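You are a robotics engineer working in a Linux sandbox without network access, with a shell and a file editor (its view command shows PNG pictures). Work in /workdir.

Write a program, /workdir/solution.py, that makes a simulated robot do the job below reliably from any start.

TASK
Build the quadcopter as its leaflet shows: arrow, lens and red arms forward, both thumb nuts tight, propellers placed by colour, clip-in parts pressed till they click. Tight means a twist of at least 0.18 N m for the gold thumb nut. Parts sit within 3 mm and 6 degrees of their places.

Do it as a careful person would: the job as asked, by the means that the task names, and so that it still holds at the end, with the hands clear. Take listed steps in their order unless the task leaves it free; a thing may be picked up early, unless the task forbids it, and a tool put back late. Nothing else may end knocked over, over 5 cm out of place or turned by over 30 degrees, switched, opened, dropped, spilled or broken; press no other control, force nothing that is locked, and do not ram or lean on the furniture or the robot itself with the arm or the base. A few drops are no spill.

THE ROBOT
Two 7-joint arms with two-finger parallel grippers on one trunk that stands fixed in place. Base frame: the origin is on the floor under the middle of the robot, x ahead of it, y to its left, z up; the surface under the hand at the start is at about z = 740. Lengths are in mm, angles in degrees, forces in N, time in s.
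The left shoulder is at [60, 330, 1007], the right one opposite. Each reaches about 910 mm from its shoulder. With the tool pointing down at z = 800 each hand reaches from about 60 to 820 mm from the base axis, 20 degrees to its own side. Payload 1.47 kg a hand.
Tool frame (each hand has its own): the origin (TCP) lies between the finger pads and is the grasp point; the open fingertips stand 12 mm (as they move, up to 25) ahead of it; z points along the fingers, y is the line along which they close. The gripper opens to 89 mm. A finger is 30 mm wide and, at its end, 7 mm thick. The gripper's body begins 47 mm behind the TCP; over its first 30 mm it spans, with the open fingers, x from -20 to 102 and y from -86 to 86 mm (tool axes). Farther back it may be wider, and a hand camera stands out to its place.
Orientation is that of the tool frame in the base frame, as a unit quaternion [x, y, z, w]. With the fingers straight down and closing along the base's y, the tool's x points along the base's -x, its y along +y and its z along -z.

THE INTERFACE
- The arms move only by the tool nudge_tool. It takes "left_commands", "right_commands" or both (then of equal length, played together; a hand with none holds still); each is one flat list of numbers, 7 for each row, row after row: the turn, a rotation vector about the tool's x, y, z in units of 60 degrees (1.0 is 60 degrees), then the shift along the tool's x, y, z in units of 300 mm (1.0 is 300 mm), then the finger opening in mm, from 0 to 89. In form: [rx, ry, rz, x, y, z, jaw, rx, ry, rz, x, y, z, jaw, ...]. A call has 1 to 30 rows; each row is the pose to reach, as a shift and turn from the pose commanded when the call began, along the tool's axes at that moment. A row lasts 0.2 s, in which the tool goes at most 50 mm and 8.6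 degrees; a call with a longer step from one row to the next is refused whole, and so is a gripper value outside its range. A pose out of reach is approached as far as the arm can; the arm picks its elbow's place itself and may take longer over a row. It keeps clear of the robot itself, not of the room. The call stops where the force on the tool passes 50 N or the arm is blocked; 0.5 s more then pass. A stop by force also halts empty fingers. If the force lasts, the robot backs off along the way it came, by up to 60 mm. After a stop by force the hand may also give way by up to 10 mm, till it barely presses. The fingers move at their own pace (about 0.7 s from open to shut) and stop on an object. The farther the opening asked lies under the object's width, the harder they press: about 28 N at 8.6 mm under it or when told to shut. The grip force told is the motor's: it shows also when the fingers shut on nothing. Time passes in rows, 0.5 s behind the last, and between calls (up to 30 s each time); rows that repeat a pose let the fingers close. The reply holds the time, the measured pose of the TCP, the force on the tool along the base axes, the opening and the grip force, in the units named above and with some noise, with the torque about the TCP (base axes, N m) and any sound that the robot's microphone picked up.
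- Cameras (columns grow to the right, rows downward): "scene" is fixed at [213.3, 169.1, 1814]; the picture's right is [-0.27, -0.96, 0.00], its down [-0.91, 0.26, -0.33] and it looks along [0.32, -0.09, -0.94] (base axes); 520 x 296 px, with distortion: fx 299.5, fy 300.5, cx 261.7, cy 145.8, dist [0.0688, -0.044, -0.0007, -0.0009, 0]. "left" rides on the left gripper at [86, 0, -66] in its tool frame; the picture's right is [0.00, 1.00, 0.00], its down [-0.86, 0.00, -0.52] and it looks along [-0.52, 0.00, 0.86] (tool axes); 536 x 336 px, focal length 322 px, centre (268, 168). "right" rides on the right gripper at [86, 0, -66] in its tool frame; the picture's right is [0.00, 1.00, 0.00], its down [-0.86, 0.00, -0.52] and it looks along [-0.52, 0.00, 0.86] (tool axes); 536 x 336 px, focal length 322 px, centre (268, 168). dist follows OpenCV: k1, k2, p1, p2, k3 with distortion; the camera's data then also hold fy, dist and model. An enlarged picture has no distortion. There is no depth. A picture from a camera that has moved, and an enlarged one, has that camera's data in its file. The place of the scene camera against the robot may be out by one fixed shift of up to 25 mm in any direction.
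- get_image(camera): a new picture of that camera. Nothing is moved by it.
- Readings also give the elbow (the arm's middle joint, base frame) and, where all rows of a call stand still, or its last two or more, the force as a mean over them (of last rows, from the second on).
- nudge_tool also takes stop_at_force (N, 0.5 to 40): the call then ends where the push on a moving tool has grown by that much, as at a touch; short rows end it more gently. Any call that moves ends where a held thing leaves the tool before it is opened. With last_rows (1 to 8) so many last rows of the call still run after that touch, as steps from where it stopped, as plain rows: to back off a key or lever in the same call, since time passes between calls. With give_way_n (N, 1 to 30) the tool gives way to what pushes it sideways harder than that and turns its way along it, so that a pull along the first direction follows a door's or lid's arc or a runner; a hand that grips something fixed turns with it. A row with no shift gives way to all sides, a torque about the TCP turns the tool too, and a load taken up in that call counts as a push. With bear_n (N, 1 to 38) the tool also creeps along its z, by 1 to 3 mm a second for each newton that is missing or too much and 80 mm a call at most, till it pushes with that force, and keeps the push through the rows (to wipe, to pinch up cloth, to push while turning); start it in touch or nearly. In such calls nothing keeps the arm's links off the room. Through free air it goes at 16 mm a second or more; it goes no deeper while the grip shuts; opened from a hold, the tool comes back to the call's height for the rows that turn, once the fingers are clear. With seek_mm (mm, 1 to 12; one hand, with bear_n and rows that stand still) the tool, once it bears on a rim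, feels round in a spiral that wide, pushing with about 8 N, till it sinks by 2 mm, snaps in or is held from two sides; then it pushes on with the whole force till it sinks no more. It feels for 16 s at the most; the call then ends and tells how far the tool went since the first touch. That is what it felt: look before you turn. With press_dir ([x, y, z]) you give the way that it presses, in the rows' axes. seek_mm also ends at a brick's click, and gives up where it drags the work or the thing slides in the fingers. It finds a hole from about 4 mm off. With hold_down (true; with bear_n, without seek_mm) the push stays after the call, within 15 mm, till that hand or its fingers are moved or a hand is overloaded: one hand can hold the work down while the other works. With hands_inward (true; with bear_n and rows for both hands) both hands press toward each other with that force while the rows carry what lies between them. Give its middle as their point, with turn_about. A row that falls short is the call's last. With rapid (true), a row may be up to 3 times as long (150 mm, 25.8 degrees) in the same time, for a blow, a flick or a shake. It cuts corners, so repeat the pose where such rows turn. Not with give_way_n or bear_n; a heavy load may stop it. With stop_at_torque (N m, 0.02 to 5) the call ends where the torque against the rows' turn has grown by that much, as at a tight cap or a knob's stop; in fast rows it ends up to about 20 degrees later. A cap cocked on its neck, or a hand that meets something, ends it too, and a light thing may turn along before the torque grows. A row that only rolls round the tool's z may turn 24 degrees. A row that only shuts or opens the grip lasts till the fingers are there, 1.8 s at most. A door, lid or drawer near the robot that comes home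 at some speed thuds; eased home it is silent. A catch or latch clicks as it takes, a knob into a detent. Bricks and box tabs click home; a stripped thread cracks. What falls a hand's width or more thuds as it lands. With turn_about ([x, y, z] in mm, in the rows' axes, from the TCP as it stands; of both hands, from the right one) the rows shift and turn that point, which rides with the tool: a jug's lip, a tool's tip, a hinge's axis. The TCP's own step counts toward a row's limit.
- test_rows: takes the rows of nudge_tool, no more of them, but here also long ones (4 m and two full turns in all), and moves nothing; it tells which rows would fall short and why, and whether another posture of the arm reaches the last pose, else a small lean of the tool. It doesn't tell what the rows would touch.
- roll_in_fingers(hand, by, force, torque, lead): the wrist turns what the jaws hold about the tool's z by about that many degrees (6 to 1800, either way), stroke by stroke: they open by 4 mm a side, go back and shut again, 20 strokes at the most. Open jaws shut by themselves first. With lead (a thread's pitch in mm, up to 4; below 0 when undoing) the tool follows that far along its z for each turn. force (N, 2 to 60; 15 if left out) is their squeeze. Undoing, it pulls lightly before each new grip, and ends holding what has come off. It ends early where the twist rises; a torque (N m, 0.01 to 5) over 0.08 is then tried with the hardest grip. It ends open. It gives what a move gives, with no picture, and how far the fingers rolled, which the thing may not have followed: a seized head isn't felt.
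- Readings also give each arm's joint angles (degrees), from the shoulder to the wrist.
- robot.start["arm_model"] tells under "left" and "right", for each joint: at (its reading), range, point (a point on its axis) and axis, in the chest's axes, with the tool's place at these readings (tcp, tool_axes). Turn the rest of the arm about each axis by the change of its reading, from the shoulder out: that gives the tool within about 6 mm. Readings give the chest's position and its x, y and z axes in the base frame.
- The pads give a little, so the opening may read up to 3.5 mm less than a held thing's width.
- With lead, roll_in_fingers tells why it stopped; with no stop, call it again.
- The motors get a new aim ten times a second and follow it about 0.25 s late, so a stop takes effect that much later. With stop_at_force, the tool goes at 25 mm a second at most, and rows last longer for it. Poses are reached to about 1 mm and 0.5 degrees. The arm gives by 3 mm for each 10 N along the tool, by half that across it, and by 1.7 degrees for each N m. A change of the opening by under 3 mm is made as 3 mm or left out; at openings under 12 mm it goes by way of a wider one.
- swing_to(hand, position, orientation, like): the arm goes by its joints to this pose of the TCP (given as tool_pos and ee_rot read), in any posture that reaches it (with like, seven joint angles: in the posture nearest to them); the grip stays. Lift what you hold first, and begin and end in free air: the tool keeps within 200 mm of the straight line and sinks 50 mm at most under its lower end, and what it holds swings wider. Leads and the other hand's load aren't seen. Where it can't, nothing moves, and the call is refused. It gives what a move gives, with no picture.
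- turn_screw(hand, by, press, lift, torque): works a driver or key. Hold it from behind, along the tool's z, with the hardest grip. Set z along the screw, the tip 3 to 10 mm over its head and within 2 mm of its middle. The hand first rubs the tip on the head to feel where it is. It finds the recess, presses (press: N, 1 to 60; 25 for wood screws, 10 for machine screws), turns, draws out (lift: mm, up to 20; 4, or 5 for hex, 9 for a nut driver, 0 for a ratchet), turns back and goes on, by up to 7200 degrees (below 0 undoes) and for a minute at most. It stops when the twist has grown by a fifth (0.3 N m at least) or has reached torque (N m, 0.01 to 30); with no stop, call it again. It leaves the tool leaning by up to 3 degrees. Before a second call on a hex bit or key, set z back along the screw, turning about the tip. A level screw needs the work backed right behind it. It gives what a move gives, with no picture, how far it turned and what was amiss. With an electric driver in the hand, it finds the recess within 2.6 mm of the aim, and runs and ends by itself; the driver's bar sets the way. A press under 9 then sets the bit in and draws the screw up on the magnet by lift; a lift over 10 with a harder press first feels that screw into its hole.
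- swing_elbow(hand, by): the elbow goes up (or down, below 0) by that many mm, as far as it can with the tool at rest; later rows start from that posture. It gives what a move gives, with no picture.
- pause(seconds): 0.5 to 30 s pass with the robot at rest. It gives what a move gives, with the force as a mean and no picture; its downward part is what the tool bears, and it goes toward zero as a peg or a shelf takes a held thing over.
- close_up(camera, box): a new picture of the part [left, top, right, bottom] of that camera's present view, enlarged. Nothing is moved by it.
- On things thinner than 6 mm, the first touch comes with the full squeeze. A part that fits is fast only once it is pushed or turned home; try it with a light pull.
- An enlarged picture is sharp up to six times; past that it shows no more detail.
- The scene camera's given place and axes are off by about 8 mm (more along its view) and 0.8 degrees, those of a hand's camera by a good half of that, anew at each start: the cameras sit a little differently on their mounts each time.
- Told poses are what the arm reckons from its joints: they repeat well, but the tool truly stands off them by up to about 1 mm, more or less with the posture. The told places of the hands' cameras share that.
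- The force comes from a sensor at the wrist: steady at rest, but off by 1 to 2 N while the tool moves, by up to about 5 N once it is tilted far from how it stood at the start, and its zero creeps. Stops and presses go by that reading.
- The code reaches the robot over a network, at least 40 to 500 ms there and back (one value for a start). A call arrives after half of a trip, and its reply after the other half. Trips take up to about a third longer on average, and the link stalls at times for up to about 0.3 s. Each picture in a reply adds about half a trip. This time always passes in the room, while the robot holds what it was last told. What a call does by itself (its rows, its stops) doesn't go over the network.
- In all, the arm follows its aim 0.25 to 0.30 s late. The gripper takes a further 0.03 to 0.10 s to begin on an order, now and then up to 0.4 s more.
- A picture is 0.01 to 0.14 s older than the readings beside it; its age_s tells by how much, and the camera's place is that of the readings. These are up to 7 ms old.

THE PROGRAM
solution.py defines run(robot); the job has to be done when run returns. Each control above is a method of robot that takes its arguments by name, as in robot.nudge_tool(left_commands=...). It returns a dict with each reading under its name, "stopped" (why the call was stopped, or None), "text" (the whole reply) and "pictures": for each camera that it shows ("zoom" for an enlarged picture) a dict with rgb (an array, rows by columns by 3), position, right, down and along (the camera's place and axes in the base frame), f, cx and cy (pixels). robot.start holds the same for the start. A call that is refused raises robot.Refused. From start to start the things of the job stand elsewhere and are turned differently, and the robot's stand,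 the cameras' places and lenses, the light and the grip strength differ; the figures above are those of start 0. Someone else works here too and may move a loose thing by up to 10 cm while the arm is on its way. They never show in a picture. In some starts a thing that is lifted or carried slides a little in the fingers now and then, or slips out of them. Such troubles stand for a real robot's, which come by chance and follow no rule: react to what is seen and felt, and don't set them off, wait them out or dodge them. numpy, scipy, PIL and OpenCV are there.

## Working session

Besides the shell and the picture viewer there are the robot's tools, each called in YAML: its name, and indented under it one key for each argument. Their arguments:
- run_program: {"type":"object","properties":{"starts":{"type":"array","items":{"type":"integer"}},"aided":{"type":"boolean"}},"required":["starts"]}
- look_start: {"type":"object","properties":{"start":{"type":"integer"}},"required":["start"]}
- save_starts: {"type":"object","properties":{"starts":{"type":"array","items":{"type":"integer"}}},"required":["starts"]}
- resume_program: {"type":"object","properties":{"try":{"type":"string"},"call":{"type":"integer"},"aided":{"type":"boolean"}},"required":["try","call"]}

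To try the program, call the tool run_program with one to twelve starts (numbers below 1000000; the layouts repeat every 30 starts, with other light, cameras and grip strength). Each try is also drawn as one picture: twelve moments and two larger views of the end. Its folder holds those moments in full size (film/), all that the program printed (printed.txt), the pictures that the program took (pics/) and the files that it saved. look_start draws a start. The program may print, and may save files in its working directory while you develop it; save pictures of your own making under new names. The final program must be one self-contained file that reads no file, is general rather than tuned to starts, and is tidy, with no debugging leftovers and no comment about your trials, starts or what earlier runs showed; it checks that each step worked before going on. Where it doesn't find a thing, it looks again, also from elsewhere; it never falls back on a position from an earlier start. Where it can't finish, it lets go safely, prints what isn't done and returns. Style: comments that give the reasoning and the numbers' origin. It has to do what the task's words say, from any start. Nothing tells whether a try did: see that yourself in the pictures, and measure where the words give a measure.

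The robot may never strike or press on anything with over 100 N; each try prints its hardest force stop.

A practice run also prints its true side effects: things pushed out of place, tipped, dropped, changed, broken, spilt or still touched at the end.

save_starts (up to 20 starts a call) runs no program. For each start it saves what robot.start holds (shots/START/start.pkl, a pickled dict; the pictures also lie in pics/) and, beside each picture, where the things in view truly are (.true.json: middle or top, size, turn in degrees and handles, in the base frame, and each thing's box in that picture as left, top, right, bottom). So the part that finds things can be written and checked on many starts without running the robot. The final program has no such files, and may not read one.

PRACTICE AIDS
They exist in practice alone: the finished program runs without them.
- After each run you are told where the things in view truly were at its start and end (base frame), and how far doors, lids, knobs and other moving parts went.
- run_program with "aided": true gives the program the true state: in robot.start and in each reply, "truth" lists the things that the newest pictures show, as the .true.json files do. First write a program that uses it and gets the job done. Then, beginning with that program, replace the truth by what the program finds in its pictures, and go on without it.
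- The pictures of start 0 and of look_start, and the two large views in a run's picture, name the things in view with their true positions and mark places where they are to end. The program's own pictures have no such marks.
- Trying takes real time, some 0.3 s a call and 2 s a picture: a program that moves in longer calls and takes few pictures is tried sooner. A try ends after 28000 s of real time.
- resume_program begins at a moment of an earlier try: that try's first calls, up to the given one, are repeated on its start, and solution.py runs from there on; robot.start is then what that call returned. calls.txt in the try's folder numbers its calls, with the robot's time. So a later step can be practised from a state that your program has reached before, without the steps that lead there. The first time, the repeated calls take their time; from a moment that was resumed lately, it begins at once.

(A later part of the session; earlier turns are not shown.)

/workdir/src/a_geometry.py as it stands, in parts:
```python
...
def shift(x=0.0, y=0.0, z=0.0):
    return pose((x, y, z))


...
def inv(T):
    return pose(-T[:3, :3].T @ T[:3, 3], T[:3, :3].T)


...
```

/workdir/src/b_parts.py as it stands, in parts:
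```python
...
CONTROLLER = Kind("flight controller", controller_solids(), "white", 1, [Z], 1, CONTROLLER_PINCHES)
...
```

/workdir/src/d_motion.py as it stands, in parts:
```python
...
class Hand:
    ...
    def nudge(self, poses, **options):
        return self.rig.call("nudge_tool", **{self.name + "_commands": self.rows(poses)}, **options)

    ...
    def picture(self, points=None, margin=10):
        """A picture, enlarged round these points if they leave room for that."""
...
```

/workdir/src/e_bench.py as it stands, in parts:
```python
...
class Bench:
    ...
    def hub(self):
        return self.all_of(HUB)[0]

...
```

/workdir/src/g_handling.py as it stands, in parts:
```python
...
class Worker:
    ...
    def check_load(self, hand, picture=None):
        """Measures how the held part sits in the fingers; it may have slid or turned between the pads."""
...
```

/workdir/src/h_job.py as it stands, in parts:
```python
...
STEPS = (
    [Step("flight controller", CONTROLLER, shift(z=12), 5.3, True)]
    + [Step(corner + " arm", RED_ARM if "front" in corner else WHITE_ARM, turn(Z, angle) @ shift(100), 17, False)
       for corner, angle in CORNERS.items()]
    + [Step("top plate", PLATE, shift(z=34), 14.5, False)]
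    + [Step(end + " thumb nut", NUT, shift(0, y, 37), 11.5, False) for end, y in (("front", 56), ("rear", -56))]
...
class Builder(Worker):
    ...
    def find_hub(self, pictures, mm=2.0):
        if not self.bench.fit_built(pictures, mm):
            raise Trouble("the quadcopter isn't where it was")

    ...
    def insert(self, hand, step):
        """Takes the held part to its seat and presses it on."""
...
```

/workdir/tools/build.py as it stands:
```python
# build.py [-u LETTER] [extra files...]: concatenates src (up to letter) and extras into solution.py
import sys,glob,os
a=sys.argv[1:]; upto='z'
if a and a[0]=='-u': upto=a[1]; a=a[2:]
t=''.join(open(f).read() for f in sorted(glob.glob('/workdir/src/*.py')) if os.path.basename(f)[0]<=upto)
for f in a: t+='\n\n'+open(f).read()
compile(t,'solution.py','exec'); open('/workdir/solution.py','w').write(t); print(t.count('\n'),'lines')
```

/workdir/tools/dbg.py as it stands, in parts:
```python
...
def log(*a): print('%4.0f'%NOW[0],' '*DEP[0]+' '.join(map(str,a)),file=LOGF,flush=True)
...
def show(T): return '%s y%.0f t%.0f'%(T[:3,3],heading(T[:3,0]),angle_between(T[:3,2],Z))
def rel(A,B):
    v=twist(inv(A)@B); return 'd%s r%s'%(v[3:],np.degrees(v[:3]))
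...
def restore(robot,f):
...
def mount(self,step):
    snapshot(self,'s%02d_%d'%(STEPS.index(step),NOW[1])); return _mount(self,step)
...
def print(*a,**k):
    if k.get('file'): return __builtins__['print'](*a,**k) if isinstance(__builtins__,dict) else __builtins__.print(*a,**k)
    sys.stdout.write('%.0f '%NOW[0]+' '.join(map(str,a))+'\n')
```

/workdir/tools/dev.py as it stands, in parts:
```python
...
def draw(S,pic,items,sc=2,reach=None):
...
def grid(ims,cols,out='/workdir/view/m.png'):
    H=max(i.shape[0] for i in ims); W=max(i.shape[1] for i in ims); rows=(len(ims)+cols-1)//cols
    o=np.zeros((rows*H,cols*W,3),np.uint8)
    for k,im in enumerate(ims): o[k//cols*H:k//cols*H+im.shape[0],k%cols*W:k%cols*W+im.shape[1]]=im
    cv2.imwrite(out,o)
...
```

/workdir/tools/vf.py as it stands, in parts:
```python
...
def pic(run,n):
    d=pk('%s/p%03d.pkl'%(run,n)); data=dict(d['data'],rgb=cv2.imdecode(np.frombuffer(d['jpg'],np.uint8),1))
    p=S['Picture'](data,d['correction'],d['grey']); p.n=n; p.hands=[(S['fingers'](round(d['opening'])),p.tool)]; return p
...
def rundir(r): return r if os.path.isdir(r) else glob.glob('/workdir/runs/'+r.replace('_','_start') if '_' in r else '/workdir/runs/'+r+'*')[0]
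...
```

View /workdir/view/m1.png

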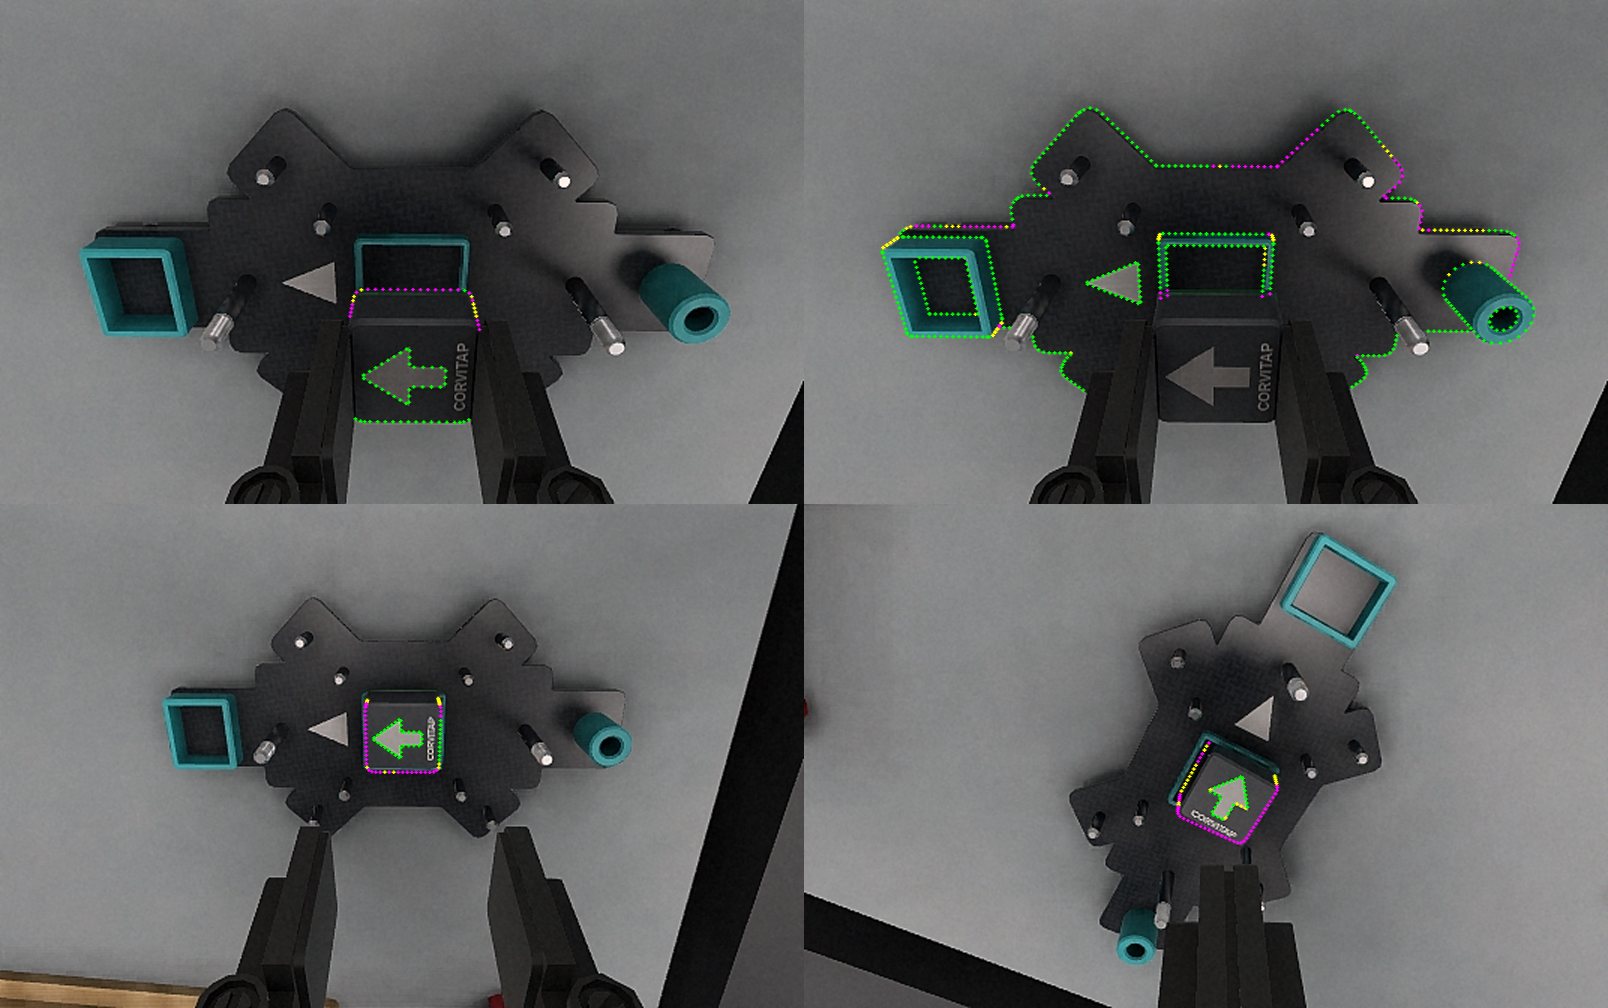

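View /workdir/view/m.png

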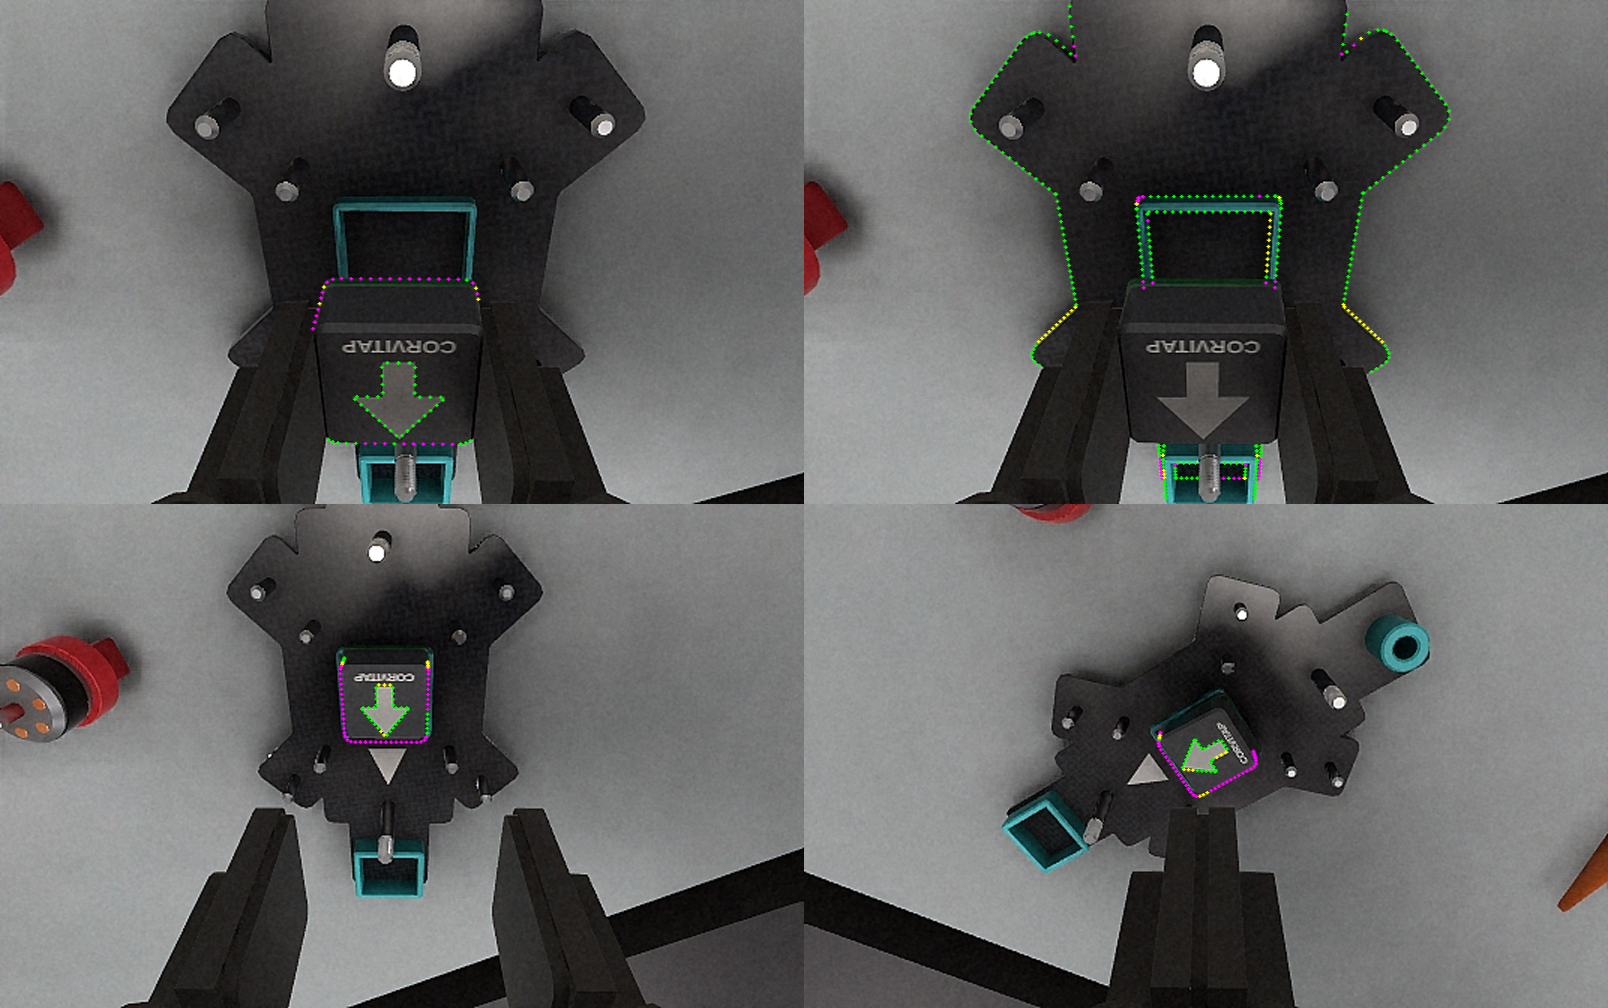

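```bash
cd /workdir && cat > tools/pl.sh <<'EOF'
#!/bin/bash
# pl.sh RUN_START PATTERN [n]: compact log from the first line that matches
d=$(ls -d /workdir/runs/${1/_/_start}); awk -v pat="$2" '$0 ~ pat {p=1} p' $d/log.txt | grep -E "mount|take\(|insert|PUSH|heard|press_on|fit [A-Za-z ]* \[[0-9]*\]|TROUBLE|stopped|put_down|hand_over|ROLL" | head -${3:-14} | sed 's/  */ /g; s/\[ /[/g; s/ \]/]/g' | python3 -c "
import sys,re
for l in sys.stdin:
    if 'PUSH' in l:
        w=l.split(); o=[]; 
        for x in w:
            if ':' in x and o and ':' in o[-1] and abs(float(x.split(':')[0])-float(o[-1].split(':')[0].lstrip('~')))<.25 and abs(int(x.split(':')[1]))<2: o[-1]='~'+o[-1].lstrip('~')
            else: o.append(x)
        l=' '.join(o)
    print(l.rstrip()[:230])"
EOF
chmod +x tools/pl.sh; tools/pl.sh 018_97 'mount.GPS' 24;  echo; tools/pl.sh 018_102 'mount.battery' 16; echo; tools/pl.sh 018_93 'mount.nose' 30
```

```text
1359 mount(GPS mast) #591
1368 take(Pick(right w44 mid[0. 0. 76.3] lean67 inpart23 roll12 spare8 cost2.8), [2]) #595
1376 fit GPS mast [130] 0.92/179 d[-0. -0. 0.1] r[0. 0.1 0.]
1386 fit GPS mast [131] 0.83/173 d[0. 0.1 0.6] r[0.1 0.2 -0.1]
1386 insert(right, GPS mast) #604
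1393 fit GPS mast [132] 0.90/189 d[0.2 0. -0.6] r[0. -0.5 -0.1]
1393 fit quad [132] 0.70/853 d[0.3 0. -0.4] r[-0.1 -0. -0.2]
1454 PUSH 26.9:0 ~1.2:1 [-0.1 0. 0.6]
1459 fit quad [133] 0.65/985 d[-0. 0.3 -0.4] r[-0.1 0. 0.2]
1459 fit GPS mast [133] 0.88/144 d[-0. 0.2 0.9] r[0.1 0.8 -0.2]
1459 press_on(GPS mast@[455. -4.5 751.3] y45 t0, 35) #653
1462 fit quad [134] 0.75/1031 d[-0.5 -0.4 0.1] r[-0.2 0.5 0.3]
1523 PUSH 26.2:0 ~1.7:1 [-0.2 0.1 0.3]
1526 TROUBLE the GPS mast doesn't go home in mount
1550 mount(GPS mast) #712
1550 fit quad [141] 0.00/0 d[0. 0. 0.] r[0. 0. 0.]
1559 press_on(GPS mast@[455.4 -4.2 752.] y45 t1, 35) #717
1562 fit quad [144] 0.74/1229 d[0.3 0.2 -0.7] r[-0.1 0.1 -0.5]
1623 PUSH 25.3:0 ~2.5:0 [0.1 0.1 0.3]
1626 TROUBLE the GPS mast doesn't go home in mount
1652 mount(GPS mast) #776
1652 fit quad [151] 0.00/0 d[0. 0. 0.] r[0. 0. 0.]
1661 press_on(GPS mast@[455.6 -4.2 752.2] y45 t0, 35) #781
1664 fit quad [154] 0.75/1232 d[-0.4 0.4 -0.5] r[-0.1 0.1 -0.3]

1116 mount(battery) #494
1126 take(Pick(right w34 mid[0. 0. 17.] lean22 inpart22 roll57 spare8 cost2.8), [2]) #499
1131 fit battery [119] 0.93/249 d[0.2 -0.3 0.9] r[-0. 0.4 -0.1]
1140 fit battery [120] 0.59/118 d[0.4 1.1 -0.9] r[3. -0.3 1.2]
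1140 insert(right, battery) #507
1146 fit battery [121] 0.58/116 d[0.2 -0. -0.2] r[0.3 -0.2 -0.1]
1146 fit quad [121] 0.40/413 d[0.1 0.3 -1.] r[-0.3 -0.1 -0.3]
1146 fit top plate [121] 0.35/109 d[0.2 -0.5 0.1] r[0. -0. -1.]
1174 PUSH 15.4:0 ~7.6:1 7.2:3 6.8:4 6.2:8 5.7:10 5.6:12 5.1:14 3.7:13 2.2:14 2.2:17 2.2:20 2.2:23 2.2:26 2.1:29 2.0:30 -0.0:29 -0.9:30 -1.0:33 -1.1:34 -1.2:39 [-3.2 -5.4 38.9]
1180 fit quad [122] 0.38/645 d[0.9 0.1 -0.5] r[-0.2 0. 0.2]
1180 fit battery [122] 0.34/92 d[1.3 1.8 1.] r[-1.3 0.6 -0.6]
1185 TROUBLE the battery doesn't stand in its place in mount
1210 fit battery [128] 0.30/3 d[0.3 0.1 0.] r[-0.2 0.3 0.2]
1245 fit GPS mast [139] 0.95/221 d[0.4 0.9 -2.8] r[-1.9 -2.1 -1.1]
1245 mount(battery) #582
1245 TROUBLE no battery is in sight in mount

1109 mount(nose camera) #510
1118 take(Pick(right w26 mid[0. 0. 21.] lean5 inpart120 roll40 spare8 cost1.5), [2]) #515
1124 fit nose camera [109] 0.91/102 d[0.1 -0.1 -0.2] r[-0.4 -0.8 0.5]
1132 fit nose camera [110] 0.57/57 d[0. -0.6 -0.3] r[-0.3 0. 0.3]
1132 hand_over(right, nose camera) #523
1138 fit nose camera [111] 0.63/64 d[-0. -0.1 -0.3] r[-0. -0.1 -0.]
1145 fit nose camera [112] 0.70/81 d[0.1 -0.7 0.7] r[1.1 -0.7 -0.4]
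1156 fit nose camera [113] 0.69/64 d[0.1 -0.2 0.1] r[-0.3 -0.1 0.1]
1156 put_down(left, [414.3 242.5 739.1] y120 t0) #538
1179 take(Pick(left w26 mid[0. 0. 21.] lean23 inpart158 roll59 spare8 cost1.5), [2]) #549
1184 fit nose camera [116] 0.93/115 d[-0.1 -0.8 -0.4] r[0.3 0.4 -0.4]
1193 fit nose camera [117] 0.94/80 d[0.2 -0.6 0.4] r[-0.7 -0.2 -0.]
1193 hand_over(left, nose camera) #557
1199 fit nose camera [118] 0.84/71 d[0. -0. 0.2] r[-0.3 0.2 0.]
1205 fit nose camera [119] 0.96/111 d[-0.3 0.8 -0.2] r[-0.9 -0.7 0.1]
1216 fit nose camera [120] 0.85/71 d[-0.2 0.1 -0.8] r[-0.3 0.4 -0.4]
1216 insert(right, nose camera) #571
1223 fit nose camera [121] 0.79/67 d[-0.1 0.1 0.3] r[1.2 0.1 -0.2]
1223 fit quad [121] 0.66/521 d[0.4 0.1 -0.6] r[-0.1 -0. 0.5]
1275 PUSH 14.9:0 ~11.5:1 ~11.2:0 [-0.2 -0.3 0.7]
1278 fit nose camera [122] 0.77/66 d[-0. 0.2 0.1] r[0.4 0. -0.]
1278 fit quad [122] 0.68/526 d[0. 0.1 -0.8] r[-0. -0. 0.]
1292 PUSH 15.0:0 ~11.7:1 ~11.4:0 11.3:2 11.6:5 11.6:7 11.5:11 11.5:12 [-3. -2.7 12.2]
1295 fit nose camera [123] 0.73/62 d[0.1 0.1 0.1] r[-0.1 -0.1 0.]
1295 fit quad [123] 0.68/498 d[0.2 -0.4 -0.7] r[-0.2 0. 0.]
1346 PUSH 13.7:0 ~11.8:0 ~11.5:0 [0. 0.1 0.3]
1348 fit nose camera [124] 0.78/67 d[-0.1 0.1 0.2] r[-0.1 0.2 -0.1]
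1348 fit quad [124] 0.68/531 d[-0.2 0.3 -0.8] r[-0.2 -0. 0.]
1399 PUSH 14.5:0 ~12.0:1 [0.1 0.6 -0.3]
1402 fit nose camera [125] 0.73/63 d[-0.1 0. 0.1] r[0.1 0.1 0.1]
```

```bash
cd /workdir && python3 tools/vf.py 018_102 121:quad 121:batt 122:quad 120:batt -c 2 -s 1.5; cp view/m.png view/m1.png; python3 tools/vf.py 018_93 109:nose 113:nose 116:nose 120:nose 121:nose 121:quad -c 3 -s 1; tools/pl.sh 018_93 '^1402' 22
```

```text
1402 fit nose camera [125] 0.73/63 d[-0.1 0. 0.1] r[0.1 0.1 0.1]
1402 fit quad [125] 0.68/530 d[-0.2 0.1 -0.7] r[-0.1 -0. 0.1]
1452 PUSH 14.1:0 ~11.4:0 ~11.1:-0 ~10.5:0 10.8:1 ~11.1:0 11.5:1 11.2:1 [0.4 1. 1.]
1455 fit nose camera [126] 0.79/67 d[0.1 -0. 0.] r[0. -0.2 -0.1]
1455 fit quad [126] 0.65/517 d[0.5 0.2 -0.5] r[-0. -0. -0.3]
1498 PUSH 13.8:0 ~11.6:0 ~11.3:0 ~11.7:1 11.7:3 11.6:6 11.5:8 11.5:12 [-2.2 -2.1 11.6]
1501 fit nose camera [127] 0.73/62 d[-0.1 0.1 0.] r[0.4 0.1 0.1]
1501 fit quad [127] 0.67/499 d[-0. 0.2 -0.8] r[-0.2 0. 0.1]
1552 PUSH 14.8:0 ~12.4:1 ~12.1:1 [0.8 -0.2 0.1]
1554 TROUBLE the nose camera didn't go onto its seat in insert
1555 put_down(right, [365.7 -257.5 739.1] y-120 t0) #846
1590 mount(nose camera) #866
1598 take(Pick(right w26 mid[0. 0. 21.] lean1 inpart0 roll-42 spare8 cost0.5), [2]) #870
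1602 fit nose camera [136] 1.00/132 d[0.4 0.5 0.] r[0.2 -0.6 0.5]
1610 fit nose camera [137] 0.97/100 d[0. 0.4 0.3] r[1. -0.2 0.3]
1610 insert(right, nose camera) #878
1615 fit nose camera [138] 0.99/101 d[-0. 0.6 0.2] r[0.9 0. 0.]
1615 fit quad [138] 0.61/533 d[3.1 -1.1 -0.6] r[-0.3 0.7 0.9]
1641 #900 nudge_tool heard: snap F [-1. -2. 15.] open 26.1
1641 PUSH 14.3:0 ~9.8:0 7.9:-3 7.4:0 3.9:-3 4.4:-0 ~3.1:0 3.0:2 2.8:7 2.7:9 2.6:12 2.2:14 1.4:14 CLICK [-2.4 -2.8 14.5]
1647 mount(front right propeller) #904
1653 take(Pick(right w16 mid[0. 0. 7.3] lean2 inpart0 roll-67 spare8 cost0.8), [2]) #908
```

View /workdir/view/m1.png

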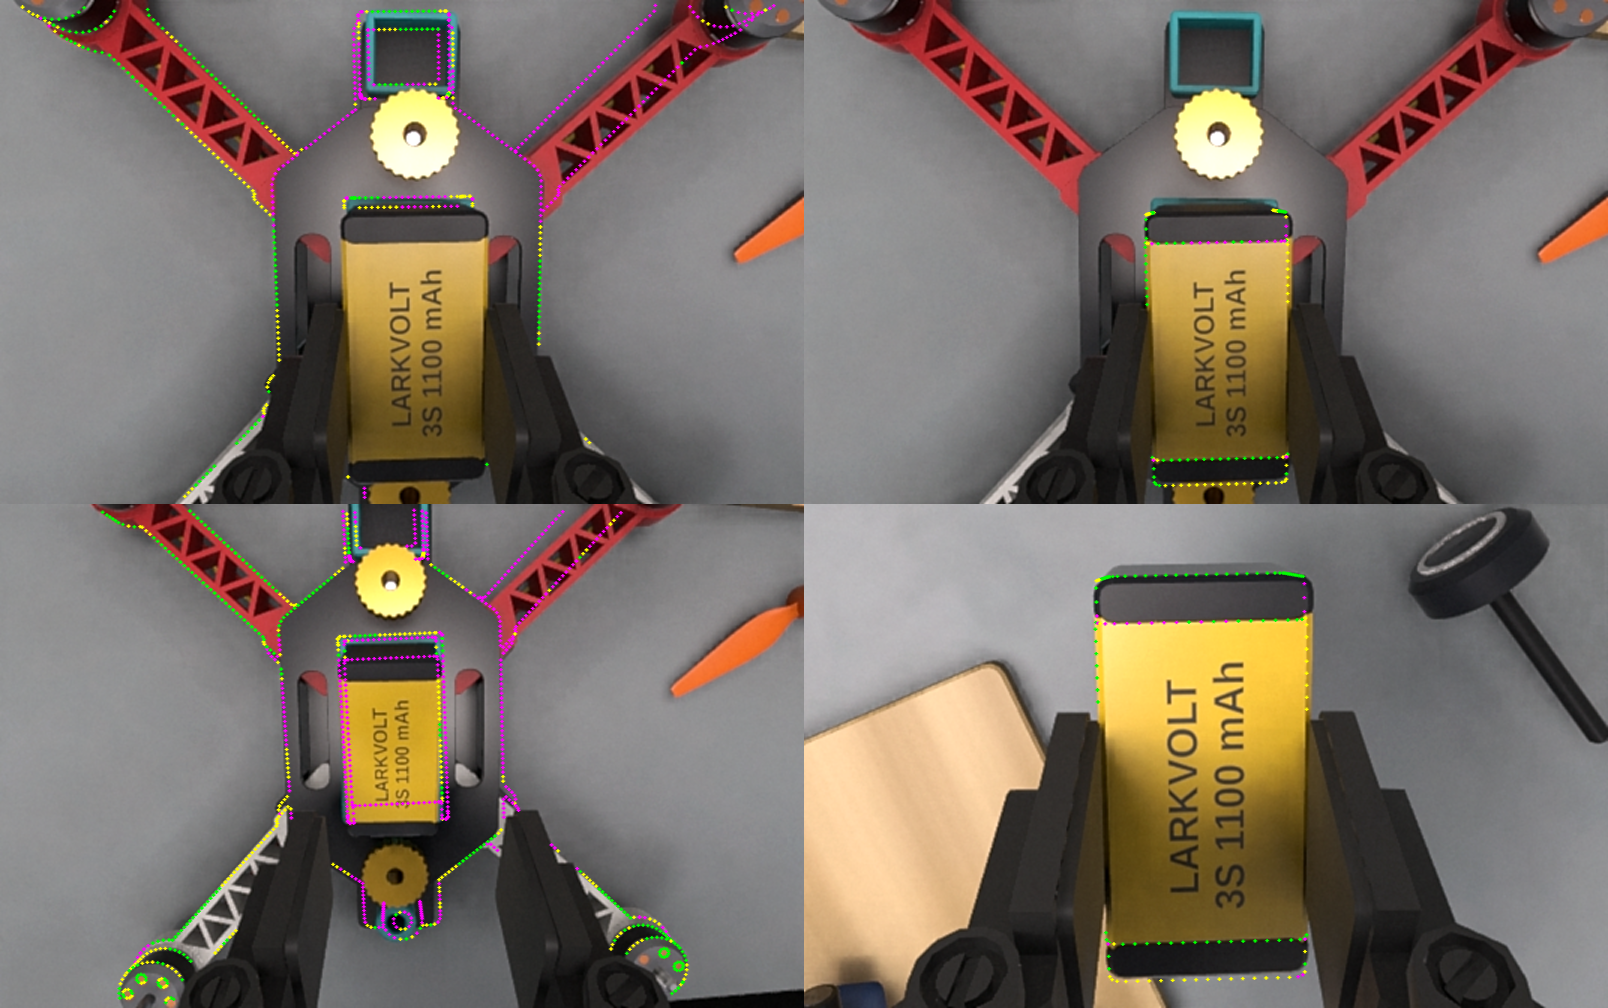

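View /workdir/view/m.png

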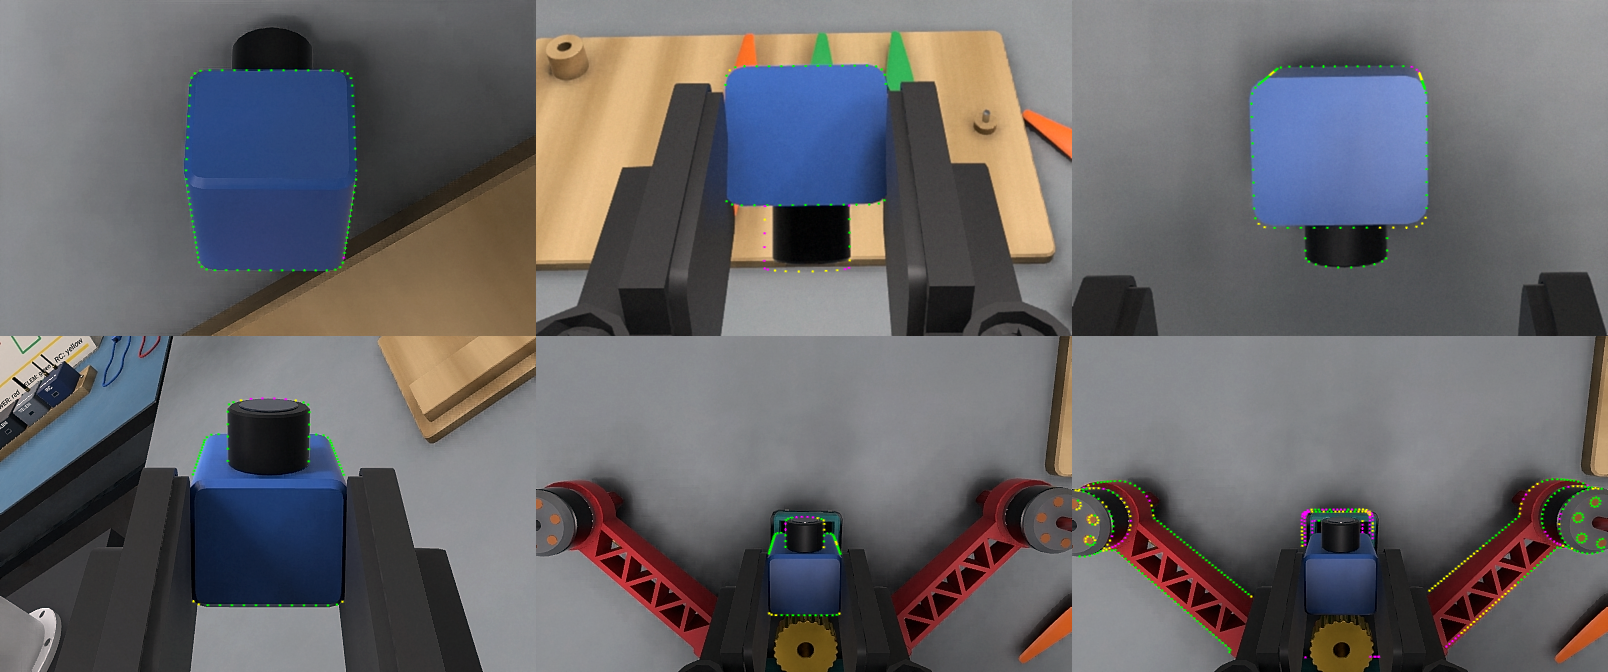

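```bash
cd /workdir && grep -h -A6 "insert(.*flight" runs/01[4-8]*/log.txt | grep PUSH | sed 's/  */ /g' | python3 -c "
import sys
for l in sys.stdin:
    w=[x for x in l.split() if ':' in x]; o=[]
    for x in w:
        if not o or abs(float(x.split(':')[0])-float(o[-1].split(':')[0]))>.3 or int(x.split(':')[1])>int(o[-1].split(':')[1])+4: o.append(x)
    print(*o,'CLICK' in l)"; ls runs/018_start106/s0* runs/018_start97/s00* runs/018_start90/s00*| xargs -n1 basename | tr '\n' ' '; grep -n "insert(\|take(" runs/018_start{106,97,90}/log.txt | head -12 | cut -c1-150
cat > tools/xr.py <<'EOF'
def slow_push(self,hand,home,force,rim=np.inf):
    zero,clicks=hand.force,self.rig.clicks; T0=hand.load.T.copy(); hub0=self.bench.hub.T.copy()
    for i in range(26):
        load,height=hand.force-zero,hand.tool[2,3]-home
        if i%2==0 and height<8:
            QUIET[0]+=1; p=hand.picture(); self.check_load(hand,p); p.hands.append((CONTROLLER.shape,p.tool@hand.load.T)); self.find_hub([p]); QUIET[0]-=1
            print('h%.1f'%height,'F',load,'inhand',rel(T0,hand.load.T),'hub',rel(hub0,self.bench.hub.T)[:18],'seat',rel(self.bench.hub.T@shift(z=12),p.tool@hand.load.T),p.n)
        if self.rig.clicks>clicks or height<-4.5 or load[2]>25: break
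        hand.nudge([shift(z=-1.0)@hand.tool]*2)
    print('click',self.rig.clicks-clicks,height)
    raise SystemExit
def run(robot):
    import glob
    p=np.array(robot.start['right_tool_pos'])
    best=None
    for f in ('018_start106/s00_53','018_start97/s00_100','018_start90/s00_76'):
        pass
EOF
```

```text
9.7:0 4.2:-0 2.2:0 1.9:4 1.5:12 0.5:17 True
10.5:0 2.1:1 False
10.0:0 4.9:-0 4.5:-0 2.1:0 1.9:6 1.8:12 False
10.8:0 1.7:1 1.4:5 1.1:12 0.2:18 True
10.6:0 1.9:0 1.5:7 1.4:12 0.3:16 True
10.2:0 1.2:1 1.0:6 0.8:13 -0.4:18 True
11.3:0 -1.0:0 -1.2:7 -1.2:13 -1.7:16 -3.1:17 -3.8:18 -4.9:18 False
9.9:0 3.0:-0 1.9:1 1.4:5 1.3:10 1.0:14 0.2:15 True
10.6:0 2.2:1 1.7:0 1.0:0 -1.8:0 -2.1:4 False
10.0:0 1.6:1 False
10.5:0 1.6:1 1.3:5 1.0:13 0.1:18 True
11.1:0 1.0:1 1.0:7 0.9:12 0.7:17 0.6:22 0.4:27 -0.2:30 -1.3:30 -3.3:30 -3.8:30 -4.2:35 False
10.6:0 1.9:1 1.7:6 1.5:13 0.2:19 True
s00_145.pkl s00_210.pkl s00_275.pkl s00_340.pkl s00_405.pkl s00_52.pkl s00_197.pkl s00_262.pkl s00_327.pkl s00_394.pkl s00_459.pkl s00_76.pkl s00_100.pkl s00_217.pkl s00_236.pkl runs/018_start106/log.txt:8:  61  take(Pick(right w80 mid[ 0.   0.  10.3] lean0 inpart0 roll50 spare8 cost1.8), [0]) #35
runs/018_start106/log.txt:16: 120  take(Pick(right w32 mid[ 0.  0. 11.] lean7 inpart8 roll4 spare8 cost2.7), [2]) #57
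runs/018_start106/log.txt:20: 134  insert(right, flight controller) #66
runs/018_start97/log.txt:18: 160  take(Pick(right w80 mid[ 0.   0.  10.3] lean0 inpart0 roll-35 spare8 cost1.7), [0]) #83
runs/018_start97/log.txt:27: 222  take(Pick(right w32 mid[ 0.  0. 11.] lean29 inpart30 roll8 spare8 cost2.3), [2]) #104
runs/018_start97/log.txt:34: 258  take(Pick(right w32 mid[ 0.  0. 11.] lean1 inpart0 roll-42 spare8 cost1.0), [2]) #122
runs/018_start97/log.txt:38: 271  insert(right, flight controller) #130
runs/018_start97/log.txt:95: 451  take(Pick(left w32 mid[ 0.  0. 11.] lean8 inpart0 roll14 spare8 cost2.0), [2]) #241
runs/018_start97/log.txt:99: 465  insert(left, flight controller) #249
runs/018_start97/log.txt:107: 500  take(Pick(left w18 mid[-16.   0.  27.] lean5 inpart0 roll90 spare8 cost0.8), [2]) #271
runs/018_start97/log.txt:111: 513  insert(left, front right arm) #279
runs/018_start97/log.txt:120: 543  take(Pick(left w18 mid[-16.   0.  27.] lean0 inpart0 roll-87 spare8 cost0.9), [2]) #296
```

```bash
cd /workdir && cat > tools/xr.py <<'EOF'
class Done(BaseException): pass
def slow_push(self,hand,home,force,rim=np.inf):
    zero,clicks=hand.force,self.rig.clicks; T0=hand.load.T.copy(); hub0=self.bench.hub.T.copy()
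    print('grasp',show(inv(T0)),'open',hand.opening)
    for i in range(26):
        load,height=hand.force-zero,hand.tool[2,3]-home
        if height<8:
            QUIET[0]+=1; p=hand.picture(); self.check_load(hand,p); QUIET[0]-=1
            print('h%.1f'%height,'F',load,'inhand',rel(T0,hand.load.T),p.n)
        if self.rig.clicks>clicks or height<-4.5 or load[2]>25: break
        hand.nudge([shift(z=-1.5)@hand.tool]*2)
    print('click',self.rig.clicks-clicks,height)
    raise Done
def run(robot):
    Builder.push=slow_push
    b=restore(robot,'/workdir/runs/018_start106/s00_52.pkl')
    try: b.mount(STEPS[0])
    except Done: pass
EOF
python3 tools/build.py tools/dbg.py tools/xr.py
```

```text
2303 lines
```

resume_program:
  try: "018_start106"
  call: 52

```text
start 106: the program ran to its end; ended at 169 s after 50 calls; force stops 0; side effects: quad controller is still touched; picture: runs/019_start106/film.png
truly, at the start (base frame, mm): quadcopter hub plate middle [576.0, -2.0, 764.0], turned -7.0 degrees; red motor arm middle [347.0, 196.0, 775.0], turned -164.0 degrees; red motor arm middle [547.0, 249.0, 779.0], turned 84.0 degrees; white motor arm middle [491.0, 255.0, 779.0], turned 84.0 degrees; white motor arm middle [603.0, 243.0, 779.0], turned 84.0 degrees; top plate middle [745.0, 288.0, 759.0], turned -166.0 degrees; orange push-on propeller middle [426.0, -278.0, 747.0], turned 25.0 degrees; green push-on propeller middle [607.0, -325.0, 761.0], turned 0.0 degrees; orange push-on propeller middle [657.0, -198.0, 747.0], turned 76.0 degrees; green push-on propeller middle [557.0, -325.0, 761.0], turned 0.0 degrees; flight controller middle [785.0, -322.0, 756.0], turned 5.0 degrees; gold thumb nut middle [727.0, -277.0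, 759.0], turned 174.0 degrees; gold thumb nut middle [712.0, -385.0, 759.0], turned 90.0 degrees; clip-in battery middle [928.0, -336.0, 753.0], turned -16.0 degrees; nose camera middle [854.0, -323.0, 755.0], turned -147.0 degrees; gps mast middle [728.0, -463.0, 754.0], turned -113.0 degrees
truly, at the end (base frame, mm): quadcopter hub plate middle [362.0, -1.0, 764.0], turned -90.0 degrees; red motor arm middle [347.0, 196.0, 775.0], turned -164.0 degrees; red motor arm middle [547.0, 249.0, 779.0], turned 84.0 degrees; white motor arm middle [491.0, 255.0, 779.0], turned 84.0 degrees; white motor arm middle [603.0, 243.0, 779.0], turned 84.0 degrees; top plate middle [745.0, 288.0, 759.0], turned -166.0 degrees; orange push-on propeller middle [426.0, -278.0, 747.0], turned 25.0 degrees; green push-on propeller middle [607.0, -325.0, 761.0], turned 0.0 degrees; orange push-on propeller middle [657.0, -198.0, 747.0], turned 76.0 degrees; green push-on propeller middle [557.0, -325.0, 761.0], turned 0.0 degrees; flight controller middle [360.0, -4.0, 762.0], turned -90.0 degrees; gold thumb nut middle [727.0, -277.0, 759.0], turned 174.0 degrees; gold thumb nut middle [712.0, -385.0, 759.0], turned 90.0 degrees; clip-in battery middle [928.0, -336.0, 753.0], turned -16.0 degrees; nose camera middle [854.0, -323.0, 755.0], turned -147.0 degrees; gps mast middle [728.0, -463.0, 754.0], turned -113.0 degrees
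143 grasp [ 0.8  0.1 40.9] y0 t170 open 31.9
145 h7.6 F [ 0.   0.  -0.1] inhand d[0.8 0.2 4.4] r[0.1 4.4 0.2] 6
147 h6.4 F [ 0.   0.1 -0.1] inhand d[2.5 0.1 8. ] r[0.3 9.8 0. ] 7
149 h4.4 F [ 0.   0.  -0.3] inhand d[ 3.8  0.4 10.9] r[0.4 9.8 0.1] 8
151 h3.0 F [ 0.   0.  -0.2] inhand d[ 4.2  0.5 11.8] r[0.5 9.3 0.1] 9
152 h2.0 F [ 0.   0.1 -0.2] inhand d[3.3 0.  8.4] r[ 0.8  8.7 -0.1] 10
154 h-0.1 F [ 0.   0.1 -0.1] inhand d[3.2 0.  8.1] r[ 0.9  8.5 -0.1] 11
156 h-1.1 F [ 0.   0.  -0.1] inhand d[3.1 0.1 8. ] r[ 1.1  8.3 -0.1] 12
157 h-1.5 F [-1.  -0.9  4.2] inhand d[3.1 0.2 7.9] r[ 1.2  8.3 -0.2] 13
159 h-1.5 F [-0.4 -0.9  6.1] inhand d[3.  0.1 7.7] r[ 1.3  8.  -0.2] 14
160 h-1.5 F [-1.  -1.5  8.2] inhand d[2.9 0.2 7.6] r[ 1.4  8.  -0.3] 15
162 h-1.7 F [-2.1 -2.6 12.7] inhand d[2.9 0.2 7.5] r[ 1.6  8.  -0.4] 16
164 h-1.7 F [-2.8 -3.5 15.3] inhand d[2.9 0.3 7.5] r[ 1.7  8.1 -0.4] 17
165 h-2.4 F [-3.5 -4.1 18.1] inhand d[2.8 0.3 7.6] r[ 1.8  7.5 -0.5] 18
167 h-3.7 F [-4.7 -3.  18.6] inhand d[2.7 0.3 7.9] r[ 1.9  6.2 -0.5] 19
168 h-4.8 F [-3.4 -2.5 18.1] inhand d[2.4 0.3 8.3] r[ 2.   5.7 -0.4] 20
168 click 0 -4.833735885679175
```

```bash
cd /workdir && python3 - <<'EOF'
import sys; sys.path.insert(0,'/workdir/tools')
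from vf import *
run=rundir('019_106'); ims=[]
for n in (4,5,6,7,9,13):
    p=pic(run,n); print(n,p.f,p.centre,p.tool[:3,3]); ims.append(draw(S,p,[],1))
grid(ims,3)
EOF
cat runs/019_start106/log.txt | tail -12 | cut -c1-200
```

```text
4 752.9 [252.8   3. ] [ 782.51 -321.6   888.64]
5 321.7 [268. 168.] [359.88   1.41 818.63]
6 321.7 [268. 168.] [359.9   -0.09 799.25]
7 321.7 [268. 168.] [360.14  -0.16 797.99]
9 321.7 [268. 168.] [360.07  -0.33 794.82]
13 321.7 [268. 168.] [360.33   0.01 789.98]
 112 mount(flight controller) #53
 112  locate(flight controller@[ 785.8 -321.2  748. ] y5 t1, right) #53
 121   fit flight controller [1, 2] 0.88/336 d[-0.   0.3  0.6] r[ 0.4  0.9 -0. ]
 121  take(Pick(right w32 mid[ 0.  0. 11.] lean8 inpart8 roll5 spare8 cost2.7), [2]) #58
 127   fit flight controller [3] 0.99/190 d[-0.1 -0.1 -0.5] r[-0.2 -0.8 -0. ]
 127   fit flight controller [1, 2, 3] 0.92/526 d[0.1 0.1 0.5] r[ 0.2  0.6 -0. ]
 135   fit flight controller [4] 1.00/137 d[ 0.3 -0.2  0. ] r[-0.2 -1.2 -0.2]
 135  insert(right, flight controller) #67
 141   fit flight controller [5] 0.69/94 d[ 0.1  0.  -0.1] r[ 0.  -0.5  0.1]
 141   fit quad [5] 0.81/743 d[-0.1  0.1 -0.1] r[-0.1 -0.  -0.1]
```

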